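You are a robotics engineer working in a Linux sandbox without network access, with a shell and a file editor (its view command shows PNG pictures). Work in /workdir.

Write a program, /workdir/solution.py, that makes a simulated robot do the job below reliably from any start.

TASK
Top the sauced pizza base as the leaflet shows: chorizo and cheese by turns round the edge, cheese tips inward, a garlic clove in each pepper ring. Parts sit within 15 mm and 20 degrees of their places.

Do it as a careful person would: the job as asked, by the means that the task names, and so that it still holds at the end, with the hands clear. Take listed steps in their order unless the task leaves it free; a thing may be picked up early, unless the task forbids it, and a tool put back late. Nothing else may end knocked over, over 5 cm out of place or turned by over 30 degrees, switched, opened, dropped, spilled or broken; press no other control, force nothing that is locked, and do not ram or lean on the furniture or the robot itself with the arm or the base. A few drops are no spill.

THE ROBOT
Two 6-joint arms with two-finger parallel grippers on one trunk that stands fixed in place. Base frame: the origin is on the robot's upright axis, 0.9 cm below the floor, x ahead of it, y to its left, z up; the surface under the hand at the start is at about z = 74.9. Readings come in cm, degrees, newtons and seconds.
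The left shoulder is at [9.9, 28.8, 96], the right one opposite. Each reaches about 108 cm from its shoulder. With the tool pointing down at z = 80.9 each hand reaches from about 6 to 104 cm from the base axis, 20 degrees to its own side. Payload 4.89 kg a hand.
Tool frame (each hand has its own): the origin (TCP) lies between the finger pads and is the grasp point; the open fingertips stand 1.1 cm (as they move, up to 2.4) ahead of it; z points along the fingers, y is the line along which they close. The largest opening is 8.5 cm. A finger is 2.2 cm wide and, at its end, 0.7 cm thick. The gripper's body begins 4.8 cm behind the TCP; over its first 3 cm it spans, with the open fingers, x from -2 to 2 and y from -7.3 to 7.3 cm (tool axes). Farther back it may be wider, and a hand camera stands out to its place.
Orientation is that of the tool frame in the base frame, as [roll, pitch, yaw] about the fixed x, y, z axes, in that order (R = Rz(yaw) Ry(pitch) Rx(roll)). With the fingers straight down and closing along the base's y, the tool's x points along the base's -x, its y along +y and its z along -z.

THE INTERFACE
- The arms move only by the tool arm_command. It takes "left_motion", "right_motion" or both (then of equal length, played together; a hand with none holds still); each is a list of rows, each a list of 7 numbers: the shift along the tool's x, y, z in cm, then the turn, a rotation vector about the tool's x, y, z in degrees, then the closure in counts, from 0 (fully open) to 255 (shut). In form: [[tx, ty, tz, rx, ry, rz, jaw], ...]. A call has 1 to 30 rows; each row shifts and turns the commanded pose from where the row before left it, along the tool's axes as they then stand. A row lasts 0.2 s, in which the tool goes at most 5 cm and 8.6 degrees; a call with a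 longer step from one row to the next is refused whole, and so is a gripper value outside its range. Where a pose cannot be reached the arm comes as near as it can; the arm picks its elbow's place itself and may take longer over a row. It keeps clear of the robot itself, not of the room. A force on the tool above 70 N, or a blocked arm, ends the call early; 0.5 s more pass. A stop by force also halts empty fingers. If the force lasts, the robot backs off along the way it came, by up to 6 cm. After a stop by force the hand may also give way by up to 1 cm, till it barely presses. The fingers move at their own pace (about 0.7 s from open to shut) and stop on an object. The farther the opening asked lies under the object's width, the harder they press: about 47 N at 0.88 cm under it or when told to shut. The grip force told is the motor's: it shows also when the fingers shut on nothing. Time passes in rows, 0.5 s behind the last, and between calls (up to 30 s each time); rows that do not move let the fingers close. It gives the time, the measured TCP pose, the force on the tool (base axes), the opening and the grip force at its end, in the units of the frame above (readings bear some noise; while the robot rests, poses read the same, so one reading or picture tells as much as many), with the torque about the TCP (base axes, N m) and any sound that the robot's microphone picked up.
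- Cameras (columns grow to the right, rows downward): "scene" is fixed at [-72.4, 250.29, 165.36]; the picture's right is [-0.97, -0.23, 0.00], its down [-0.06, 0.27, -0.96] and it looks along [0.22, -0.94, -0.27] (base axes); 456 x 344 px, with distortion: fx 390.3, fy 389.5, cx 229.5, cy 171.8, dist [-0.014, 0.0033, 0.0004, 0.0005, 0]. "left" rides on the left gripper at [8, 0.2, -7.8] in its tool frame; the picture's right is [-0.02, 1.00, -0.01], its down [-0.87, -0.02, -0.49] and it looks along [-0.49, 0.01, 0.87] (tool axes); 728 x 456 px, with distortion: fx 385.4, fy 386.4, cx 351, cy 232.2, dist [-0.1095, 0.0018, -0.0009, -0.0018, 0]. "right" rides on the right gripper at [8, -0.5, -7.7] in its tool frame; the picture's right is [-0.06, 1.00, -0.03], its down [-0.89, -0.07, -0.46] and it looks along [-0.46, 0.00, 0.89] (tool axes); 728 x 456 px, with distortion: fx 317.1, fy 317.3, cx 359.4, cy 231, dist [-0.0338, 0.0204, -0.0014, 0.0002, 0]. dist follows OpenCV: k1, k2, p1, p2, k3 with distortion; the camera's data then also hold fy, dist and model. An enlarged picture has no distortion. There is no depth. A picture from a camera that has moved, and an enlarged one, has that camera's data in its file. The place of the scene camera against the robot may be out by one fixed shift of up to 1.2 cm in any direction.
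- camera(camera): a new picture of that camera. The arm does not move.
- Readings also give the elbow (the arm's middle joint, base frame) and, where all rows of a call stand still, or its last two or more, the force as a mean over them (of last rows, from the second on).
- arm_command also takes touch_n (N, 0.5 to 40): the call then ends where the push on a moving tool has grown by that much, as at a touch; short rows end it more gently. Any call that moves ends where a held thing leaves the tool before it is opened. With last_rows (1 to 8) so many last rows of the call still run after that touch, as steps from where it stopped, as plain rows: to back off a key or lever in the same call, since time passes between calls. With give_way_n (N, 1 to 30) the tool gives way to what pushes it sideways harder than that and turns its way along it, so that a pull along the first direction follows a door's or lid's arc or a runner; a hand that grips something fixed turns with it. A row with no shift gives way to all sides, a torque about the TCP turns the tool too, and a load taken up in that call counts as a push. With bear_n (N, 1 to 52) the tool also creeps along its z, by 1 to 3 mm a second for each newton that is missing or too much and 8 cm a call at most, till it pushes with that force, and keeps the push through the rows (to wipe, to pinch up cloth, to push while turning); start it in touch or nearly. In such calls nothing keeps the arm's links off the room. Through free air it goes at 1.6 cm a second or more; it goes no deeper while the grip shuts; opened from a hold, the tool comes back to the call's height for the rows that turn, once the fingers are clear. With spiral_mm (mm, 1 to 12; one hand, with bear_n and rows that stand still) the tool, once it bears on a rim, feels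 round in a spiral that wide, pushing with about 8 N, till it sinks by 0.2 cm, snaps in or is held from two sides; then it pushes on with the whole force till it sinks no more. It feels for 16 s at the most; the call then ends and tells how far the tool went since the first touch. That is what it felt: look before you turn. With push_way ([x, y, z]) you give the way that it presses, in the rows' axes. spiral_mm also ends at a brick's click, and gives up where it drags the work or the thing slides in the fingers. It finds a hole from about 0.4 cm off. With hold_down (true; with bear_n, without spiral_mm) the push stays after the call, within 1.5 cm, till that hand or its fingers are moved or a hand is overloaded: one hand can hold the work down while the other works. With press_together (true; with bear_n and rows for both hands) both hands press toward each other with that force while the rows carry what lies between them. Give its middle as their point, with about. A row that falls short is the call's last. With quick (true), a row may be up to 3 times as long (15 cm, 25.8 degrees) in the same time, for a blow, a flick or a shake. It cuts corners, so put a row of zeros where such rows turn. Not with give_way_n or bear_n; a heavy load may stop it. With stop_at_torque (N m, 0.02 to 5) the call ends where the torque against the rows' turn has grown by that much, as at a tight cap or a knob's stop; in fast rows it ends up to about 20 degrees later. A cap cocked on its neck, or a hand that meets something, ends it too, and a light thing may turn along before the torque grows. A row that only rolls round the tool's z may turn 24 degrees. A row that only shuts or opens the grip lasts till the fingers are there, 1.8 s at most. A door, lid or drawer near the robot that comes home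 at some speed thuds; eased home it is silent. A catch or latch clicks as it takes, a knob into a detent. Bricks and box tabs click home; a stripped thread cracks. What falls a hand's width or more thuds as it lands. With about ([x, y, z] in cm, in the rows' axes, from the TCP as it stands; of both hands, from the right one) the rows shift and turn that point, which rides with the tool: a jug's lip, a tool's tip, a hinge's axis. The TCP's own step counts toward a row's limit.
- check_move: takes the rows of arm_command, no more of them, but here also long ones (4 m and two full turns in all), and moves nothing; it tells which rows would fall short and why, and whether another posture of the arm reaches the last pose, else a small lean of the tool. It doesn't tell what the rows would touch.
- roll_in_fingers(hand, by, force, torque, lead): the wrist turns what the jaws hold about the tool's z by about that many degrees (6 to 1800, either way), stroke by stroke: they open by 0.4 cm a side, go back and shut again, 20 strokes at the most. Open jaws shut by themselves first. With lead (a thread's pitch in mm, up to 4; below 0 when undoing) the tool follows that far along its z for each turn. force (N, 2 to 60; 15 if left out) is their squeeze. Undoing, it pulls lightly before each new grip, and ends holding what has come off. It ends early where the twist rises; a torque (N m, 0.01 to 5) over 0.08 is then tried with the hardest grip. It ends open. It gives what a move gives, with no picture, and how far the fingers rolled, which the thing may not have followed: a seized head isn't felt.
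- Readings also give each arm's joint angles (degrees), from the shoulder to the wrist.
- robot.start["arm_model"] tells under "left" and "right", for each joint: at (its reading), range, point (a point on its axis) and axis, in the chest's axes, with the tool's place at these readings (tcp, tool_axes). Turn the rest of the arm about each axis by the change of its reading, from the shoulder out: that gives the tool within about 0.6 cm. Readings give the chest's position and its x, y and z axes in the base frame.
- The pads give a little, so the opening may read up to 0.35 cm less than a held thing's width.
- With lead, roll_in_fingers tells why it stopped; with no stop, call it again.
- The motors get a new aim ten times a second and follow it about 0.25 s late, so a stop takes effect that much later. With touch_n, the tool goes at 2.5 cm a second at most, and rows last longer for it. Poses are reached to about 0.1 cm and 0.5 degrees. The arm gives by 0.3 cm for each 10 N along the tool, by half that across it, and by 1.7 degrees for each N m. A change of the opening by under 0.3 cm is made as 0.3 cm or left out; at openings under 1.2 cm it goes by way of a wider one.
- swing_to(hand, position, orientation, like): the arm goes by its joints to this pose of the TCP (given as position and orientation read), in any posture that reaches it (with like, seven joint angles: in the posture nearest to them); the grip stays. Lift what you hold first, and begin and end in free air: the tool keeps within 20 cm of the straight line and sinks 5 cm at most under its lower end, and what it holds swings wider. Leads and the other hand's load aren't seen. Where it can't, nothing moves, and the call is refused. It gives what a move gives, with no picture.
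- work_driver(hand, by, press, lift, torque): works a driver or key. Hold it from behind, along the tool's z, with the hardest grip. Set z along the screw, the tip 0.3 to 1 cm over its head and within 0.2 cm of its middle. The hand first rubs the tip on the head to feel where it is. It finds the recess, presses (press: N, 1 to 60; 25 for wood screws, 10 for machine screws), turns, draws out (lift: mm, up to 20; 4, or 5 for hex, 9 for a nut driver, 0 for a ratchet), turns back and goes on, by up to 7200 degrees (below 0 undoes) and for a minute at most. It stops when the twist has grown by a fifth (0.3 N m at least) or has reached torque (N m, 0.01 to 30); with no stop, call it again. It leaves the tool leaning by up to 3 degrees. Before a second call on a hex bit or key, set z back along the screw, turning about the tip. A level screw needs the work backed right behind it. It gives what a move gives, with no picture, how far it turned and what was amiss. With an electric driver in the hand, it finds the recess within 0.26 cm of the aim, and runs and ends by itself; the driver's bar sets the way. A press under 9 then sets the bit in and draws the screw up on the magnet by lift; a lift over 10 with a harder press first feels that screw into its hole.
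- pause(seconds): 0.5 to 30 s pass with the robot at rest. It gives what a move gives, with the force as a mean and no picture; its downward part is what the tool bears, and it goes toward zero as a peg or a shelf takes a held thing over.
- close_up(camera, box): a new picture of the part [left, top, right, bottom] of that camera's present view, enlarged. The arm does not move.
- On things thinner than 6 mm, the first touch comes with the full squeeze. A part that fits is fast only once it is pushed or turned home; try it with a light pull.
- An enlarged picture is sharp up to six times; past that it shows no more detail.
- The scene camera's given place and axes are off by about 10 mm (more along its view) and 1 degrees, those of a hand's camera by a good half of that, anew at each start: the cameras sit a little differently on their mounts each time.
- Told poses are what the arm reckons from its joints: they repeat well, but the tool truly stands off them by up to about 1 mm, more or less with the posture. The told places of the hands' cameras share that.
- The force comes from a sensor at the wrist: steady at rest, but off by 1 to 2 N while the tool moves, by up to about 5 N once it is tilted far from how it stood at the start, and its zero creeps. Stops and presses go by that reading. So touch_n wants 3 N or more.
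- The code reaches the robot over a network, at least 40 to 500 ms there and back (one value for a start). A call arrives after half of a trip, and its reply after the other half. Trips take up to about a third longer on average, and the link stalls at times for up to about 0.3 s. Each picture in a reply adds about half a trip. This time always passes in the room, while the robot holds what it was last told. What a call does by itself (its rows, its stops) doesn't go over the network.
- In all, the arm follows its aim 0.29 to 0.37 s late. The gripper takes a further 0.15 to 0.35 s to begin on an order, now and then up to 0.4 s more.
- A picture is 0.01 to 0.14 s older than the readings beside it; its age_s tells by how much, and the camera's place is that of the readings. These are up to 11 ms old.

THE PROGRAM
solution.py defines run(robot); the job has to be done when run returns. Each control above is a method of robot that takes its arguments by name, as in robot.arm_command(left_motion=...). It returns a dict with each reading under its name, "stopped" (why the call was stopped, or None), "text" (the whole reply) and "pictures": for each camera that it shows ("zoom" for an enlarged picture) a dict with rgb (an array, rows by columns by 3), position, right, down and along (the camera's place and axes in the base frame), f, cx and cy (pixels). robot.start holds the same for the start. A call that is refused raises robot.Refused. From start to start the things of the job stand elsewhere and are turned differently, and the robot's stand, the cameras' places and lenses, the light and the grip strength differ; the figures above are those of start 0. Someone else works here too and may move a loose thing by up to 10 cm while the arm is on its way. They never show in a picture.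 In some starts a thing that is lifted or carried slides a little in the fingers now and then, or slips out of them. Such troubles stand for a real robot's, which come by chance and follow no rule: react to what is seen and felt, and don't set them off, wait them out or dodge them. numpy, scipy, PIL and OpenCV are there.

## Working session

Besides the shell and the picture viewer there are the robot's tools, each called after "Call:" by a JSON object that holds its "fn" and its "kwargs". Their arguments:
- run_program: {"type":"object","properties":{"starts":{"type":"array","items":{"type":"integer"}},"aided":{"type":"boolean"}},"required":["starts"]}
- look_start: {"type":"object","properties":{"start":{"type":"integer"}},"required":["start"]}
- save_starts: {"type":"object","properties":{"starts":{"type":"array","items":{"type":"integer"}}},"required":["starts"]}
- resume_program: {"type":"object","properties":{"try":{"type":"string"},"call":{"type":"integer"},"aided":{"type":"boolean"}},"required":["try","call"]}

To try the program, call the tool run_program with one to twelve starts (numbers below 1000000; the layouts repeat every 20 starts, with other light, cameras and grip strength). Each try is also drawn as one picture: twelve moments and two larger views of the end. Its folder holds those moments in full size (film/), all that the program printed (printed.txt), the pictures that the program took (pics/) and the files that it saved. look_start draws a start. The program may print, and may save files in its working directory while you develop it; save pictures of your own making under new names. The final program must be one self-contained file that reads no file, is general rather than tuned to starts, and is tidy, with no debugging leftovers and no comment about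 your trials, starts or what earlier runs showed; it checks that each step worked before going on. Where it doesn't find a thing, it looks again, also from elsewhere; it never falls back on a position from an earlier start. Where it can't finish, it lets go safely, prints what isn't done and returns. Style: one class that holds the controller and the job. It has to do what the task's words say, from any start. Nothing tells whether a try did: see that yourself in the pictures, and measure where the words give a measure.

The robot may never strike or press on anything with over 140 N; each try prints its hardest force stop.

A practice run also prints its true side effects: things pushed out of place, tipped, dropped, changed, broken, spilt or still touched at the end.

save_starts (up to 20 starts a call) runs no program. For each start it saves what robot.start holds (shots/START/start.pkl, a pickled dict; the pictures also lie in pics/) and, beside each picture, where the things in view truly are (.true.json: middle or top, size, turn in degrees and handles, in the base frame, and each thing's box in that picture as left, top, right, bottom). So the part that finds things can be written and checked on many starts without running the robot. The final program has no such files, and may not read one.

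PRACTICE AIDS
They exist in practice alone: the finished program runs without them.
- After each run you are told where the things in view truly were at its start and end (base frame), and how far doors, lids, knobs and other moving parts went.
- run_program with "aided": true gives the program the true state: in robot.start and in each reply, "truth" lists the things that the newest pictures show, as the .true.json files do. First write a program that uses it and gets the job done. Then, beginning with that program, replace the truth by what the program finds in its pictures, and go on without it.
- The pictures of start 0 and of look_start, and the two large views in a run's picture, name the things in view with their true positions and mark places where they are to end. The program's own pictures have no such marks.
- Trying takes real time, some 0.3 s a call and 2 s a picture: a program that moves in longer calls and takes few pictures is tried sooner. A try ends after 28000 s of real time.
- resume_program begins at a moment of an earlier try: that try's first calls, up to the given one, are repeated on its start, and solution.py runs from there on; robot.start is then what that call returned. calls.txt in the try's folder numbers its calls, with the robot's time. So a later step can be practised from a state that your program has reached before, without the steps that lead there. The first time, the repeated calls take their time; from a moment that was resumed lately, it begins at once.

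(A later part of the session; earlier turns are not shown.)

```bash
cd /workdir/dev && sed -n 58,400p p2_vision.py
```

```text
            view = remounted(view, guess[mount[view.hand]])
            parts.append(apart(cast(view.eye, edge @ view.axes, guess[2]), guess) - guess[3])
        return np.concatenate(parts)

    found = np.r_[centre, radius, np.zeros(12)]
    for span in (1.8, 0.6, 0.4):
        edges = [sauce_edge(remounted(view, found[mount[view.hand]]), found[:3], found[3], span)[0]
                 for view in views]
        found = least_squares(misfit, found, args=(edges,), loss="soft_l1", f_scale=0.04).x
    return found[:3], found[3], {hand: found[mount[hand]] for hand in SIDE}


def centre_sauce(views, centre, radius):
    """Refine the centre of a sauce disc whose height and radius are known."""
    for span in (1.8, 0.6, 0.4):
        edge = np.vstack([cast(view.eye, sauce_edge(view, centre, radius, span)[0] @ view.axes, centre[2])
                          for view in views])
        if len(edge) < 40:
            return None
        fit = least_squares(lambda guess: apart(edge, guess) - radius, centre[:2], loss="soft_l1", f_scale=0.04)
        centre = np.r_[fit.x, centre[2]]
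    return centre


# Points all round the crust, half a degree apart, in units of the sauce's radius.
CRUST_BAND = heading(np.arange(0.0, 360.0, 0.5)) * np.linspace(1.02, 1.15, 66)[:, None, None]


def crust_waves(colours, clear):
    """How far the crust's wavy ridge strays outward, from the colours at CRUST_BAND."""
    band = gaussian_filter(log_colour(colours).mean(axis=2), 2, mode=("nearest", "wrap"))
    smooth = gaussian_filter1d(band, 16, axis=1, mode="wrap")
    slope = np.gradient(smooth, axis=0)[14:48]
    stray = -((band - smooth)[14:48] * slope).sum(axis=0) / ((slope ** 2).sum(axis=0) + 1e-6)
    usable = gaussian_filter1d(clear.all(axis=0) * 1.0, 12, mode="wrap") > 0.95
    return np.clip(stray, -2, 2) * usable


def crust_turn(seen, drawn, about):
    """The turn within 68 degrees of `about` that lays the drawn crust on the one seen."""
    turns = np.round(about) + np.arange(-68.0, 68.5, 0.5)
    match = np.array([seen @ np.roll(drawn, round(2 * angle)) for angle in turns])
    match /= np.linalg.norm(seen) * np.linalg.norm(drawn) + 1e-9
    return turns[match.argmax()] if match.max() > 0.35 else about


# ---------------------------------------------------------------- the leaflet

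def on_leaflet(leaflet, spots):
    """Base-frame points of spots on the sheet; a leaflet is (x, y, z, yaw, width)."""
    away, right = heading(leaflet[..., 3]), heading(leaflet[..., 3] - 90)
    slope = np.radians(LEAFLET_SLOPE)
    upward = away * np.cos(slope) + UP * np.sin(slope)
    spots = np.asarray(spots, float)
    return leaflet[..., :3] + leaflet[..., 4:] * (spots[..., :1] * right + spots[..., 1:] * upward)


def leaflet_corners(leaflet):
    """Corners of the wedge that the sheet and its prop take up."""
    sheet = on_leaflet(leaflet, list(product((-0.505, 0.505), (0.0, LEAFLET_LENGTH))))
    return np.vstack([sheet, sheet * (1, 1, 0) + UP * leaflet[2]])


def find_leaflet(views, table):
    """The leaflet's pose from its eight red discs on white paper, or None."""
    around = heading(np.arange(0.0, 360.0, 45.0))[:, :2]
    redness = [cv2.GaussianBlur(log_colour(view.rgb) @ np.float32([1, -1, 0]), (0, 0), 1.5)
               for view in views]

    def contrast(trials, inside, outside):
        leaflets = np.insert(trials, 2, table, axis=1).astype(np.float32)
        spokes = LEAFLET_DISC_SIZES[:, None] * around
        spots = [(LEAFLET_DISCS[:, None] + spokes * share).reshape(-1, 2) for share in (inside, outside)]
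        points = on_leaflet(leaflets[:, None, None], spots)
        total, seen = np.zeros((2, len(trials), len(spots[0])))
        for view, red in zip(views, redness):
            pixels = project(view, points).astype(np.float32).reshape(len(trials), -1, 2)
            value = cv2.remap(red, pixels, None, cv2.INTER_LINEAR).reshape(len(trials), 2, -1)
            clear = cv2.remap(view.clear, pixels, None, cv2.INTER_NEAREST).reshape(value.shape).all(axis=1)
            total += clear * np.tanh(3 * (value[:, 0] - value[:, 1]))
            seen += clear
        return (total / np.maximum(seen, 2)).mean(axis=1)

    grid = np.array(list(product(range(68, 112, 2), range(-26, 27, 2), (-12, -4, 4, 12), (38, 43))), float)
    rough = np.concatenate([contrast(part, 0.6, 1.27) for part in np.array_split(grid, 10)])
    starts, _ = climb(lambda trials: contrast(trials, 0.7, 1.25), grid[np.argsort(-rough)[:8]], (1, 1, 3, 2))
    found, scores = climb(lambda trials: contrast(trials, 0.95, 1.07), starts[:2], (0.4, 0.4, 1.2, 0.8), 16)
    return np.insert(found[0], 2, table) if scores[0] > 0.2 else None


def read_order(view, leaflet):
    """The kinds of topping in the order of the leaflet's steps, told by their icons' colours."""
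    patch = np.stack(np.meshgrid(*[np.linspace(-0.034, 0.034, 35)] * 2), axis=-1)
    icons = [log_colour(sample(view, on_leaflet(leaflet, icon + patch))[0]) for icon in LEAFLET_ICONS]
    middle = np.s_[12:23, 12:23]
    tests = {"chorizo": lambda icon: -np.median(icon[middle][..., 1]),
             "green ring": lambda icon: np.percentile(icon @ (-1, 1, 0), 90) - np.median(icon[middle] @ (-1, 1, 0)),
             "yellow ring": lambda icon: np.percentile(icon @ (1, 0, -1), 90) - np.median(icon[middle] @ (1, 0, -1)),
             "cheese": lambda icon: np.median(icon[middle] @ (1, 0, -1)) - np.percentile(icon @ (1, 0, -1), 20),
             "garlic": lambda icon: 0}
    order = [None] * len(icons)
    for kind, test in tests.items():
        step = max((step for step, taken in enumerate(order) if not taken), key=lambda step: test(icons[step]))
        order[step] = kind
    return order


def read_pattern(view, leaflet):
    """The places that the picture from above shows, and the waves of its crust.

    A place's angle counts from the top of the picture, and so does its yaw.
    """
    def drawn(points):
        spots = LEAFLET_DISCS[-1] + (points[..., 1::-1] * (-1, 1)) * LEAFLET_DISC_SIZES[-1]
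        return sample(view, on_leaflet(leaflet, spots))

    outward = heading(np.arange(0.0, 360.0, 3.0))[:, :2]
    spokes = outward[:, None] * np.linspace(0.85, 1.15, 120)[:, None]
    redness = gaussian_filter1d(log_colour(drawn(spokes)[0]) @ (1, -1, 0), 1.5, axis=1)
    red = redness > (np.percentile(redness[:, :50], 70) + np.percentile(redness[:, 75:], 70)) / 2
    edge = spokes[np.arange(len(red)), red.shape[1] - 1 - red[:, ::-1].argmax(axis=1)]

    def stretch(oval):
        return np.array([(oval[2], oval[4]), (oval[4], oval[3])])

    oval = least_squares(lambda oval: np.linalg.norm((edge - oval[:2]) @ np.linalg.inv(stretch(oval)), axis=1) - 1,
                         (0, 0, 1, 1, 0), loss="soft_l1", f_scale=0.003).x

    def colour(radius, angle, loop):
        points = (radius * heading(angle)[:2] + loop) / SAUCE_RADIUS
        return log_colour(drawn(points[None] @ stretch(oval) + oval[:2])[0][0])

    places = []
    inner, outer = np.arange(0.0, 360.0, 90.0), np.arange(0.0, 360.0, 30.0)
    green = [np.percentile(colour(INNER_CIRCLE, angle, ring_outline(0.18)[:, :2]) @ (-1, 1, 0), 70) for angle in inner]
    for angle, is_green in zip(inner, green > np.median(green)):
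        places += [(RINGS[0 if is_green else 1], INNER_CIRCLE, angle), ("garlic", INNER_CIRCLE, angle)]
    pale = [np.median(colour(OUTER_CIRCLE, angle, 0.5 * outward)[:, 1]) for angle in outer]
    for angle, is_pale in zip(outer, pale > np.median(pale)):
        places.append(("cheese" if is_pale else "chorizo", OUTER_CIRCLE, angle))
    places = [SimpleNamespace(kind=kind, radius=radius, angle=angle, piece=None) for kind, radius, angle in places]
    return places, crust_waves(*drawn(CRUST_BAND[..., :2] @ stretch(oval) + oval[:2]))


# ---------------------------------------------------------------- the table from above

def overhead(view, area, z, density):
    """The view laid on a level plane: window in the area's grid, log colours, weights."""
    grid = level_grid(area, z, density)
    foot, reach = view.eye[:2] - area[:2], view.eye[2] - z
    (left, top), (right, bottom) = (
        np.clip((foot + sign * reach) * density + (0, 0), low, np.array(grid.shape[1::-1]) - 8 + low).astype(int)
        for sign, low in ((-1, 0), (1, 8)))
    window = np.s_[top:bottom, left:right]
    colours, clear = sample(view, grid[window])
    steepness = -unit(grid[window] - view.eye)[..., 2]
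    weight = cv2.erode(clear.astype(np.uint8), np.ones((7, 7))) * np.clip(steepness - 0.72, 0, 0.2) / 0.2
    return window, log_colour(colours), weight.astype(np.float32)


def mosaic(views, z, density):
    """One log-colour picture of the work area from above, and where it shows anything."""
    layers = [overhead(view, WORK_AREA, z, density) for view in views]
    shape = level_grid(WORK_AREA, z, density).shape
    for _ in range(4):
        total, weights = np.zeros(shape, np.float32), np.full(shape[:2], 1e-6, np.float32)
        for window, colours, weight in layers:
            total[window] += colours * weight[..., None]
            weights[window] += weight
        picture = total / weights[..., None]
        for window, colours, weight in layers:
            if weight.any():
                colours -= np.median((colours - picture[window])[weight > 0][::7], axis=0)
    return picture, weights > 0.05


def rectangle_corners(rectangles):
    """Corners of rectangles given as (x, y, length, width, yaw)."""
    rectangles = np.asarray(rectangles, float)[..., None, :]
    along, across = heading(rectangles[..., 4])[..., :2], heading(rectangles[..., 4] + 90)[..., :2]
    shares = np.array([(0.5, 0.5), (-0.5, 0.5), (-0.5, -0.5), (0.5, -0.5)]) * rectangles[..., 2:4]
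    return rectangles[..., :2] + shares[..., :1] * along + shares[..., 1:] * across


def find_boards(views, table, pizza):
    """The wooden boards' corners; wood is warmer in colour than the table."""
    density = 5
    picture, seen = mosaic(views, table + BOARD_HEIGHT, density)
    warmth = cv2.GaussianBlur(picture @ np.float32([1, 0, -1]), (0, 0), 1.0)
    seen &= apart(level_grid(WORK_AREA, table, density), pizza.centre) > PAN_RADIUS * pizza.scale
    seen = seen.astype(np.uint8)

    def contrast(trials, offset):
        corners = rectangle_corners(trials)
        sides = np.roll(corners, -1, axis=1) - corners
        points = corners[:, :, None] + sides[:, :, None] * np.linspace(0.05, 0.95, 12)[:, None]
        outward = unit(sides[..., ::-1] * (1, -1))[:, :, None]
        cells = [((points + sign * offset * outward - WORK_AREA[:2]) * density)
                 .reshape(len(trials), -1, 2).astype(np.float32) for sign in (-1, 1)]
        inside, outside = (cv2.remap(warmth, cell, None, cv2.INTER_LINEAR) for cell in cells)
        known = np.prod([cv2.remap(seen, cell, None, cv2.INTER_NEAREST) for cell in cells], axis=0)
        by_side = np.sort((known * np.tanh(6 * (inside - outside))).reshape(len(trials), 4, -1).mean(axis=2))
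        return by_side @ (0.25, 0.45, 0.15, 0.15) * (trials[:, 2:4].min(axis=1) > 15)

    grid = np.array(list(product(range(40, 100, 2), range(-58, 59, 2), [28], [23], range(-90, 90, 12))), float)
    rough = contrast(grid, 2.0)
    boards = []
    for _ in range(2):
        starts, _ = climb(lambda trials: contrast(trials, 1.0), grid[np.argsort(-rough)[:10]], (1, 1, 2, 2, 4))
        found, scores = climb(lambda trials: contrast(trials, 0.25), starts[:3], (0.4, 0.4, 0.8, 0.8, 1.5), 16)
        if scores[0] < 0.25:
            break
        boards.append(rectangle_corners(found[0]))
        rough[apart(grid, found[0]) < 20] = -1
    return boards


# ---------------------------------------------------------------- the toppings

def ring_outline(inset):
    angles = np.arange(0.0, 360.0, 10.0)
    return heading(angles) * (2.5 - inset + 0.2 * abs(np.sin(np.radians(2 * angles))))[:, None]


def silhouette(points, side=UP):
    """The loop of the points that outline a convex body seen from that side, counter-clockwise."""
    return points[ConvexHull(points @ turn(swing(UP, side))[:, :2]).vertices]


# A clove is a row of rounded boxes along its x axis: (x, y of the slice's middle, its size).
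CLOVE_SLICES = ((-1.26, 0.21, 0.36), (-1.06, 0.15, 0.67), (-0.59, 0.04, 0.95), (0.0, 0.0, 1.0),
                (0.5, 0.06, 0.84), (0.89, 0.17, 0.58), (1.3, 0.32, 0.15))
CLOVE_SECTION = [spoke / np.linalg.norm(spoke / (0.735, 0.62), 3.2)
                 for spoke in heading(np.arange(0.0, 360.0, 22.5))[:, :2]]
CLOVE = np.array([(x, y + size * across, size * up) for x, y, size in CLOVE_SLICES for across, up in CLOVE_SECTION])
# The rolls at which a clove comes to rest, and its pitch at each.
CLOVE_FACES = {0: 0, 83: -16, -174: -10, -107: 0}
OUTLINE = {
    "chorizo": 1.83 * heading(np.arange(0.0, 360.0, 7.5)),
    "cheese": np.array([(-1.95, 0.5, 0), (-1.95, -0.5, 0), (1.68, -1.49, 0), (1.68, 1.49, 0)]),
    "garlic": silhouette(CLOVE),
    "green ring": ring_outline(0.0),
    "yellow ring": ring_outline(0.0),
}
RING_HOLE = ring_outline(0.37)[::-1]
CHEESE_WITH_RIND = np.array([(-1.95, 0.5, 0), (-1.95, -0.5, 0), (1.95, -1.52, 0), (1.95, 1.52, 0)])
LOOPS = {kind: [outline] + [RING_HOLE] * (kind in RINGS) for kind, outline in OUTLINE.items()}
BODY = {kind: np.vstack([outline + side * UP * THICKNESS[kind] for side in (-0.5, 0.5)])
        for kind, outline in {**OUTLINE, "cheese": CHEESE_WITH_RIND}.items()}
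BODY["garlic"] = CLOVE
EDGE_HEIGHT = {kind: thickness / 2 * (kind != "garlic") for kind, thickness in THICKNESS.items()}
ALL_SIDES = np.array([heading(137.5 * index) * np.sqrt(1 - height ** 2) + UP * height
                      for index, height in enumerate(np.linspace(-0.997, 0.997, 300))], np.float32)

# Weights of the log colours under which a topping stands out: (on table or board, on sauce).
CONTRAST = {
    "chorizo": ((1, -1.3, 0.3), (-1, 0, 0)),
    "cheese": ((0, 1, 0), (0, 1, 0)),
    "garlic": ((0, 0.5, 0.5), (0, 0.5, 0.5)),
    "green ring": ((-1, 1.5, -0.5), (-1, 1, 0)),
    "yellow ring": ((0.7, 0.7, -1), (0, 1, 0)),
}
# Ranges of the log colours against the table's: red over green, green over blue, green.
HUES = {
    "chorizo": ((0.1, 1.4), (-0.6, 0.9), (-2.5, 0.4)),
    "cheese": ((-0.2, 0.16), (-0.2, 0.4), (-0.6, 1.5)),
    "garlic": ((-0.2, 0.16), (-0.25, 0.3), (-0.6, 1.5)),
    "green ring": ((-0.8, -0.02), (0.15, 2.5), (-1.8, 0.6)),
    "yellow ring": ((-0.02, 0.5), (0.3, 2.5), (-1.0, 1.0)),
}
ZOOM_HUE_SLACK = np.array([0.15, 0.15, 1.0])
LINE_DIRECTIONS = 16
YAW_STEPS = {"chorizo": (0,), "cheese": range(0, 360, 20), "garlic": range(0, 360, 30),
             "green ring": (0, 30, 60), "yellow ring": (0, 30, 60)}
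YAW_STARTS = {"chorizo": (0,), "cheese": (0, 120, 240), "garlic": range(0, 360, 60),
              "green ring": (0, 45), "yellow ring": (0, 45)}


def stencil(kind, yaw, scale, density):
    """The topping's top face, or a clove's bright back, as a filter kernel, divided by its outline's length."""
    scale *= 0.76 if kind == "garlic" else 1.0
    fine, half = 4, int(3.2 * density)
    size = 2 * half + 1
    loops = [loop @ turn(UP * yaw)[:2].T * scale * density * fine + (size * fine - 1) / 2 for loop in LOOPS[kind]]
    face = cv2.fillPoly(np.zeros((size * fine,) * 2, np.float32),
                        [np.round(loop).astype(np.int32) for loop in loops], 1.0)
    length = sum(cv2.arcLength(loop.astype(np.float32), True) for loop in loops) / fine
    return cv2.resize(face, (size, size), interpolation=cv2.INTER_AREA) / length


def bulge(channel):
    """Summed over a region, this tells how much of its outline runs along a falling edge."""
    channel = cv2.GaussianBlur(channel, (0, 0), 0.7)
    along_y, along_x = np.gradient(channel)
    strength = np.hypot(along_x, along_y) + 0.03
    return -np.gradient(along_x / strength, axis=1) - np.gradient(along_y / strength, axis=0)


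def spot_toppings(views, area, table, pizza):
    """Rough poses of whatever looks like a topping in the area, the likeliest first."""
    density, heights = 7, table + np.array([0.75, 1.35, 2.0])
    grid = level_grid(area, table, density)
    radius = apart(grid, pizza.centre) / pizza.scale
    on_sauce, on_rim = radius < SAUCE_RADIUS + 1, abs(radius - PAN_RADIUS + 0.8) < 1.5
    fused = np.zeros((len(heights), len(CONTRAST) + 1, *radius.shape), np.float32)
    for view in views:
        window, colours, weight = overhead(view, area, heights[1], density)
        layers = [weight * np.where(on_sauce[window], bulge(colours @ np.float32(red)),
                                    bulge(colours @ np.float32(plain))) for plain, red in CONTRAST.values()]
        foot = (view.eye[:2] - grid[window][0, 0, :2]) * density
        for level, z in zip(fused, heights):
            shrink = (view.eye[2] - z) / (view.eye[2] - heights[1])
            warp = np.column_stack([np.eye(2) * shrink, foot * (1 - shrink)])
            for total, layer in zip(level, layers + [weight]):
                total[window] += cv2.warpAffine(layer, warp, weight.shape[::-1])
    spotted = []
    for index, kind in enumerate(CONTRAST):
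        options = list(product(range(len(heights)), YAW_STEPS[kind]))
        means = fused[:, index] / (fused[:, -1] + 0.05)
        best, choice = np.zeros(radius.shape, np.float32), np.zeros(radius.shape, np.uint8)
        for number, (level, yaw) in enumerate(options):
            match = cv2.filter2D(means[level], -1, stencil(kind, yaw, pizza.scale, density))
            choice[match > best] = number
            best = np.maximum(best, match)
        peaks = (best == cv2.dilate(best, np.ones((15, 15)))) & (best > 0.25) & ~on_rim
        for row, column in np.argwhere(peaks):
            level, yaw = options[choice[row, column]]
            centre = np.r_[grid[row, column, :2], heights[level] - (0.1 if kind == "garlic" else 0.35)]
            spotted.append(topping(kind, centre, turn(UP * yaw), score=best[row, column]))
    return sorted(spotted, key=lambda piece: -piece.score)


def rim_points(loop, count):
    """Evenly spaced points along a closed outline, and its direction at each."""
    sides = np.roll(loop, -1, axis=0) - loop
    lengths = np.linalg.norm(sides, axis=1)
    ends = np.cumsum(lengths)
    marks = (np.arange(count) + 0.5) * ends[-1] / count
    index = np.searchsorted(ends, marks)
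    return loop[index] + sides[index] * (1 - (ends[index] - marks) / lengths[index])[:, None], unit(sides[index])


@lru_cache(maxsize=None)
```

```bash
cd /workdir/dev && cat p3_ctl.py
```

```text
# ---------------------------------------------------------------- the robot and its job

class PizzaTopper:
    """Drives both arms, keeps a model of the table, and lays the toppings one by one."""

    def __init__(self, robot):
        self.robot = robot
        self.reading = robot.start
        self.gap = dict.fromkeys(SIDE, WIDE_OPEN)
        self.camera_error = {hand: np.zeros(6) for hand in SIDE}
        self.grey = {camera: np.zeros(3) for camera in (*SIDE, "zoom")}
        self.mount = {}
        for hand in SIDE:
            position, axes = self.pose(hand)
            view = make_view(robot.start["pictures"], hand, hand, [])
            self.mount[hand] = (view, (view.eye - position) @ axes, view.axes @ axes)
        self.parked = set()
        self.table = NOMINAL_TABLE
        self.pizza = self.leaflet = self.drawn_crust = None
        self.boards, self.loose, self.places, self.order = [], [], [], []
        self.mistaken, self.doubted, self.failed_grasps = [], [], []
        self.holding = None
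        self.searches = self.rolls = 0
        self.map_table()

    # ------------------------------------------------------------ the arms

    def pose(self, hand):
        axes = Rotation.from_euler("xyz", self.reading[f"{hand}_orientation"], degrees=True).as_matrix()
        return np.array(self.reading[f"{hand}_position"], float), axes

    def posture(self, hand, position, axes):
        """How the arm stands at a tool pose: its heading, its wrist joints, and whether it gets there."""
        model = self.robot.start["arm_model"][hand]
        joints = np.array(model["point"]) + self.robot.start["chest position"]
        reach = np.linalg.norm(np.cross(np.diff(joints[2:5], axis=0), model["axis"][1]), axis=1).sum()
        sideways = (joints[5] - joints[0]) @ model["axis"][1]
        flange = np.subtract(model["tcp"], model["point"][5])
        length = abs(flange @ model["axis"][6])
        wrist = position - length * axes[:, 2]
        azimuth = bearing(wrist - joints[0]) - np.degrees(np.arcsin(sideways / max(apart(wrist, joints[0]), 20)))
        across = heading(azimuth + 90)
        forward = unit(np.cross(axes[:, 2], across))
        knee = wrist - forward * np.sqrt(flange @ flange - length ** 2)
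        stretch = np.hypot((knee - joints[0]) @ heading(azimuth), knee[2] - joints[0, 2])
        roll = np.degrees(np.arccos(np.clip(-axes[:, 0] @ forward, -1, 1)))
        return SimpleNamespace(azimuth=azimuth, roll=roll, stretch=stretch,
                               joints=np.array([wrist, knee, knee - sideways * across]),
                               spare=min(reach - 0.4 - stretch, stretch - 16))

    def reaches(self, hand, position, axes):
        posture = self.posture(hand, position, axes)
        return posture.spare > 0.3 and posture.roll < 160

    def within_reach(self, hand, position, axes):
        """The pose, shifted along the arm's heading till the arm gets there."""
        for _ in range(6):
            posture = self.posture(hand, position, axes)
            if posture.spare > -0.02:
                break
            position = position + heading(posture.azimuth) * posture.spare * np.sign(posture.stretch - 50)
        return position, axes

    def line(self, hand, start, end, step=4.0):
        """Poses from start to end, one for each row; the wrist keeps off its end stops."""
        def coordinates(position, axes):
            lean = swing(-UP, axes[:, 2])
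            azimuth = self.posture(hand, position, axes).azimuth
            return np.r_[position, azimuth + wrap(bearing(turn(-lean) @ -axes[:, 0]) - azimuth), lean]

        first, last = coordinates(*start), coordinates(*end)
        change = last - first
        rows = max(1, int(np.ceil(max(np.linalg.norm(change[:3]) / step, np.linalg.norm(change[3:]) / 7.0))))
        return [self.within_reach(hand, row[:3], tool_axes(row[3], row[4:]))
                for row in np.linspace(first, last, rows + 1)[1:]]

    def follow(self, hand, poses, **options):
        """Move through the poses; False where the robot stopped on the way."""
        position, axes = self.pose(hand)
        counts, rows = closure(self.gap[hand]), []
        for next_position, next_axes in poses:
            twist = Rotation.from_matrix(axes.T @ next_axes).as_rotvec(degrees=True)
            parts = int(max(np.linalg.norm(twist) / 8.5, np.linalg.norm(next_position - position) / 4.9)) + 1
            for part in range(parts):
                shift = (next_position - position) @ axes @ turn(twist * part / parts)
                rows.append([*(shift / parts).tolist(), *(twist / parts).tolist(), counts])
            position, axes = next_position, next_axes
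        for first in range(0, len(rows), 30):
            self.reading = self.robot.arm_command(**{f"{hand}_motion": rows[first:first + 30]}, **options)
            if self.reading["stopped"]:
                return False
        return True

    def set_gap(self, hand, gap, run_up=0.0):
        """Set the fingers; as they don't move by very little, a small step needs a run-up."""
        if run_up or gap != self.gap[hand]:
            self.gap[hand] = gap
            rows = [[0, 0, 0, 0, 0, 0, closure(opening)] for opening in (gap + run_up, gap)]
            self.reading = self.robot.arm_command(**{f"{hand}_motion": rows})

    def intrusion(self, points):
        """How far the lowest of these points lies under the top of what stands on the table."""
        return (height_at(self.relief, points) - points[..., 2]).max(axis=-1)

    def hand_intrusion(self, hand, pose, gap, margin):
        position, axes = pose
        wrist = self.posture(hand, *pose).joints[:, None] + JOINT_SHELL
        return max(self.intrusion(position + hand_points(round(gap, 2), margin) @ axes.T),
                   self.intrusion(wrist.reshape(-1, 3)))

    def route(self, hand, goal):
        """The lowest way to the goal that clears everything: straight, or up, across and down."""
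        start = self.pose(hand)

        def worst(poses, margin, headroom):
            return max(self.hand_intrusion(hand, pose, self.gap[hand], margin) for pose in poses) + headroom

        direct = self.line(hand, start, goal)
        best = (worst([start] + direct, 1.5, 2.0), direct)
        lowest = max(start[0][2], goal[0][2])
        front = self.leaflet[0] - 12 if self.leaflet is not None else WORK_AREA[2]
        for z, limit in product(np.arange(lowest, max(lowest, self.table + 34) + 1, 1.5), (WORK_AREA[2], front)):
            if best[0] < 0:
                break
            first, last = (self.within_reach(hand, np.r_[position[:2], z], axes) for position, axes in (start, goal))
            bends = [(np.minimum(position, (limit, np.inf, np.inf)), axes)
                     for position, axes in (first, last) if position[0] > limit]
            stops = [start, first, *bends, last, goal]
            up, *across, down = (self.line(hand, *leg) for leg in zip(stops, stops[1:]))
            across = sum(across, [])
            risk = max(worst(across, 1.5, 2.0), worst(up + down, 0.1, -0.3))
            best = min(best, (risk, up + across + down), key=lambda way: way[0])
        return best[1]

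    def travel(self, hand, goal):
        """Bring a hand to a pose through free air, with the other hand out of the way."""
        for other in SIDE.keys() - {hand}:
            self.park(other)
        self.parked.discard(hand)
        arrived = self.follow(hand, self.route(hand, goal) + [goal] * 2)
        return arrived and np.linalg.norm(self.pose(hand)[0] - goal[0]) < 1.0

    def park(self, hand):
        if hand not in self.parked:
            self.parked.add(hand)
            self.follow(hand, self.route(hand, (np.array([42.0, 54.0 * SIDE[hand], 106.0]), tool_axes(0))))

    def lower(self, hand, goal):
        """Go straight to the goal below, slowly at the end, till a touch; tells the way left."""
        start = self.pose(hand)
        near = (goal[0] + 1.2 * unit(start[0] - goal[0]), goal[1])
        self.follow(hand, self.line(hand, start, near, 0.4) + self.line(hand, near, goal, 0.12), touch_n=4)
        return self.pose(hand)[0][2] - goal[0][2]

    def lift(self, hand, height=HOVER):
        position, axes = self.pose(hand)
        heights = [*np.linspace(0.3, 1.2, 3), *np.linspace(1.2, height, 4)[1:], height, height]
        return self.follow(hand, [(position + rise * UP, axes) for rise in heights])

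    # ------------------------------------------------------------ the cameras

    def aim(self, hand, eye, target, yaw=0.0):
        """The tool pose that has the camera at `eye` and the target in view beside the fingers."""
        upright = tool_axes(yaw)
        axes = turn(swing(upright @ FREE_SIGHT, unit(np.subtract(target, eye)))) @ upright
        return eye - axes @ self.mount[hand][1], axes

    def prepare(self, view):
        """The calibrated view, with what the fingers cover marked."""
        view = remounted(view, self.camera_error[view.hand])
        view.clear, view.grey = np.ones_like(view.clear), self.grey[view.camera]
        for corners in view.fingers:
            hide(view, corners, 2.0 if self.camera_error[view.hand].any() else 5.0)
        return view

    def look(self, hand, target=None, radius=4.5):
        """A new picture; with a target, an enlarged one of that radius round it."""
        position, axes = self.pose(hand)
        if target is None:
            camera, reply = hand, self.robot.camera(camera=hand)
        else:
            lens, offset, camera_axes = self.mount[hand]
            lens.told = (position + axes @ offset, camera_axes @ axes.T)
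            lens = remounted(lens, self.camera_error[hand])
            size = np.array(lens.rgb.shape[1::-1])
            half = radius * lens.focal[1] / max((target - lens.eye) @ lens.axes[2], 1.0)
            half = size * np.clip(half / size[1], 0.07, 0.49)
            middle = np.clip(project(lens, target), half, size - 1 - half)
            box = [int(edge) for edge in (*(middle - half), *(middle + half))]
            camera, reply = "zoom", self.robot.close_up(camera=hand, box=box)
        fingers = [position + np.array(list(product(*zip(*box)))) @ axes.T
                   for box in finger_boxes(min(self.reading[f"{hand}_finger_gap"], WIDE_OPEN))]
        return self.prepare(make_view(reply["pictures"], camera, hand, fingers))

    def look_from(self, hand, eye, target, yaw=0.0, radius=None):
        """A picture of the target from this place, or from as near to it as the hand gets."""
        self.gap[hand] = WIDE_OPEN
        for back in range(0, 40, 2):
            pose = self.aim(hand, eye - back * heading(-20.0 * SIDE[hand]), target, yaw)
            if self.posture(hand, *pose).spare > 2 and self.hand_intrusion(hand, pose, WIDE_OPEN, 1.5) < -3:
                break
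        self.travel(hand, pose)
        return self.look(hand) if radius is None else self.look(hand, target, radius)

    def look_twice(self, hand, target):
        """Two enlarged pictures of a spot from well apart, along lines of sight that are free."""
        self.gap[hand] = WIDE_OPEN
        here, axes = self.pose(hand)
        spots = target + np.vstack([2.2 * COMPASS, np.zeros(3)])
        present = float(np.clip(bearing(-axes[:, 0]), -100, 100))
        options = []
        for distance, slant, azimuth, yaw in product((24, 33, 42), (10, 22, 34), range(0, 360, 30),
                                                     (present, 0.0)):
            sight = heading(float(azimuth)) * np.sin(np.radians(slant)) + UP * np.cos(np.radians(slant))
            pose = self.aim(hand, target + distance * sight, target, yaw)
            lean = tilt(pose[1])
            if lean < 40 and self.reaches(hand, *pose) and self.hand_intrusion(hand, pose, WIDE_OPEN, 1.5) < -3:
                blocked = (self.intrusion(spots[:, None] + np.arange(2.0, distance)[:, None] * sight) > 0).mean()
                cost = 60 * blocked + 0.4 * distance + 0.1 * lean + 0.4 * abs(slant - 22) + 0.03 * abs(yaw - present)
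                options.append((cost, sight, pose))
        if len(options) < 2:
            return []
        pair = min(combinations(options, 2),
                   key=lambda two: two[0][0] + two[1][0] + 250 * max(0, two[0][1] @ two[1][1] - 0.8))
        views = []
        for _, _, pose in sorted(pair, key=lambda option: np.linalg.norm(option[2][0] - here)):
            self.travel(hand, pose)
            views.append(self.look(hand, target, 6.5))
        return views

    # ------------------------------------------------------------ the model of the table

    def laid(self):
        return [place.piece for place in self.places if place.piece]

    def map_table(self):
        """Draw how high things stand: `ground` without the toppings, `relief` with them."""
        def cells(points):
            return np.round((points[:, :2] - WORK_AREA[:2]) * RELIEF_DENSITY).astype(np.int32)

        def add(loops, height):
            covered = cv2.fillPoly(np.zeros(relief.shape, np.uint8), loops, 1) > 0
            relief[covered] = np.maximum(relief[covered], height)

        grid = level_grid(WORK_AREA, self.table, RELIEF_DENSITY)
        relief = grid[..., 2].copy()
        for board in self.boards:
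            add([cells(board)], self.table + BOARD_HEIGHT)
        if self.pizza is not None:
            pan = np.interp(apart(grid, self.pizza.centre) / self.pizza.scale, *zip(*PAN_PROFILE), right=0)
            relief = np.maximum(relief, self.table + pan * self.pizza.scale)
        self.ground = relief.copy()
        if self.leaflet is not None:
            away, width = heading(self.leaflet[3]), self.leaflet[4]
            depth = (grid - self.leaflet[:3]) @ away
            beside = abs((grid - self.leaflet[:3]) @ np.cross(away, UP)) > width / 2 + 0.2
            slope = np.radians(LEAFLET_SLOPE)
            height = np.clip((depth + 0.4) * np.tan(slope), 0, LEAFLET_LENGTH * width * np.sin(slope) + 0.5)
            relief = np.maximum(relief, self.table + np.where(depth > 0.46 * width, 100, height * ~beside))
        for piece in self.laid() + [piece for piece in self.loose if piece.score > SURE]:
            body = body_points(piece, self.pizza.scale)
            hole = cells(piece.centre + self.pizza.scale * RING_HOLE @ piece.axes.T)
            add([cv2.convexHull(cells(body))[:, 0]] + [hole] * (piece.kind in RINGS), body[:, 2].max())
        self.relief = relief

    def sweep(self, shift):
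        """Pictures of the whole table and of what stands behind it."""
        views = []
        for hand in sorted(SIDE, key=self.parked.__contains__):
            for x, y, ahead, inward in SWEEP:
                eye = np.array([x, y * SIDE[hand], NOMINAL_TABLE + 40]) + np.multiply(shift, (1, SIDE[hand], 1))
                views.append(self.look_from(hand, eye, eye + (ahead, -inward * SIDE[hand], -40)))
            if self.leaflet is not None:
                views += self.look_beside_leaflet(hand)
        return views

    def look_beside_leaflet(self, hand):
        corner = on_leaflet(self.leaflet, (-0.5 * SIDE[hand], 0))
        frame = np.array([heading(self.leaflet[3]), heading(self.leaflet[3] + 90 * SIDE[hand]), UP])
        return [self.look_from(hand, corner + eye @ frame, corner + (11, 7, 0) @ frame)
                for eye in ((-7, 3, 33), (-3, 17, 30))]

    def free_spot(self, spots):
        """Of these points on a flat top, the one with the most free room round it, or None."""
        circles = np.arange(0.0, 8.1, 0.5)[:, None, None] * heading(np.arange(0.0, 360.0, 6.0))
        room = [np.r_[self.intrusion(spot + circles) > 0.3, True].argmax() for spot in spots]
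        return spots[int(np.argmax(room))] if max(room, default=0) > 7 else None

    def spots_before_pan(self):
        centre = np.r_[self.pizza.centre[:2], self.table]
        return [centre + turn(UP * self.leaflet[3]) @ (-back, aside * side, 0)
                for aside, side, back in product(range(0, 22, 3), (-1, 1), (22, 25, 28))]

    def touch_table(self):
        """Find the table's height with the fingertips at a bare spot."""
        hand = "right"
        spot = self.free_spot(self.spots_before_pan())
        if spot is None:
            return
        self.gap[hand] = 1.5
        level, axes = spot + UP * fingertip(self.gap[hand]), tool_axes(0)
        if not self.travel(hand, (level + UP * HOVER, axes)):
            return
        self.lower(hand, (level + UP * 0.9, axes))
        if not self.follow(hand, self.line(hand, self.pose(hand), (level - UP * 0.9, axes), 0.07), touch_n=3):
            self.table = self.pose(hand)[0][2] - fingertip(self.gap[hand]) + 0.03
        self.lift(hand)

    def balance(self, views):
        """Take the bare table's colour as grey for each camera that took these views."""
        grid = level_grid((40, -55, 100, 55), self.table, 1)
        bare = self.intrusion(grid[:, :, None] + 1.5 * COMPASS) < 0.1
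        for camera in {view.camera for view in views}:
            seen = [sample(view, grid) for view in views if view.camera == camera]
            colours = np.vstack([log_colour(colours[clear & bare]) for colours, clear in seen])
            if len(colours):
                self.grey[camera][:] = np.median(colours, axis=0)

    def take_stock(self, views):
        """Find the leaflet, the boards and the loose toppings in views of the whole table."""
        leaflet = find_leaflet(views, self.table)
        if leaflet is not None:
            self.leaflet = leaflet
        for view in views:
            hide(view, leaflet_corners(self.leaflet), 0.3)
        self.boards = find_boards(views, self.table, self.pizza)
        self.map_table()
        self.balance(views)
        self.loose = find_toppings(views, self.pizza, self.ground, self.laid())
        for piece, ghost in product(self.loose, self.mistaken):
            if piece.kind == ghost.kind and apart(piece.centre, ghost.centre) < 1.0:
                piece.score *= 0.5
        self.map_table()

    def survey(self):
        """Find the pizza base and the leaflet, calibrate the cameras and map the table."""
        views, of_pan = [], []
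        for shift in SWEEP_SHIFTS:
            views += self.sweep(shift)
            sauce, self.leaflet = spot_sauce(views, self.table + SAUCE_HEIGHT), find_leaflet(views, self.table)
            if sauce is not None and self.leaflet is not None:
                break
        else:
            raise RuntimeError("the pizza base or the leaflet is nowhere to be seen")
        self.map_table()
        for hand in reversed(SIDE):
            views += self.look_beside_leaflet(hand)
            for offset, yaw in CALIBRATION_VIEWS:
                eye = sauce[0] + np.multiply(offset, (1, SIDE[hand], 1))
                of_pan.append(self.look_from(hand, eye, sauce[0], yaw * SIDE[hand]))
        for touched in (False, True):
            *sauce, self.camera_error = calibrate(views + of_pan, *sauce, self.table if touched else None)
            self.pizza = SimpleNamespace(centre=sauce[0], scale=sauce[1] / SAUCE_RADIUS, yaw=self.leaflet[3])
            self.table = sauce[0][2] - SAUCE_HEIGHT * self.pizza.scale
            self.take_stock([self.prepare(view) for view in views])
            if not touched:
                self.touch_table()

    def read_leaflet(self):
        hand, width = "right", self.leaflet[4]
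        facing = unit(UP * 0.8 - heading(self.leaflet[3]))
        middle, from_above = on_leaflet(self.leaflet, [(0.05, 0.46), LEAFLET_DISCS[-1]])
        self.order = read_order(self.look_from(hand, middle + 42 * facing, middle, radius=0.33 * width), self.leaflet)
        view = self.look_from(hand, from_above + 32 * facing, from_above, radius=0.13 * width)
        self.places, self.drawn_crust = read_pattern(view, self.leaflet)

    def locate_pizza(self):
        """Measure where the base stands and how it is turned; gives the pictures taken for it."""
        hand = min(SIDE, key=self.parked.__contains__)
        centre, radius = self.pizza.centre, SAUCE_RADIUS * self.pizza.scale
        for _ in range(3):
            views = [self.look_from(hand, centre + (-7, aside * SIDE[hand], 41), centre, radius=1.27 * radius)
                     for aside in (-7, 9)]
            if all(sauce_in_place(view, centre, radius, 1.5) for view in views):
                break
            sauce = spot_sauce([self.look(hand)], centre[2])
            if sauce is not None:
                centre = sauce[0]
        centre = centre_sauce(views, centre, radius)
        if centre is None:
            raise RuntimeError("the pizza base is nowhere to be seen")
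        ridge = centre + UP * CRUST_HEIGHT * self.pizza.scale + radius * CRUST_BAND
        waves = sum(crust_waves(*sample(view, ridge)) for view in views)
        yaw = crust_turn(waves, self.drawn_crust, self.pizza.yaw)
        spin = turn(UP * (yaw - self.pizza.yaw))
        for piece in self.laid():
            piece.centre, piece.axes = centre + spin @ (piece.centre - self.pizza.centre), spin @ piece.axes
        self.pizza.centre, self.pizza.yaw = centre, yaw
        self.map_table()
        self.balance(views)
        return views
```

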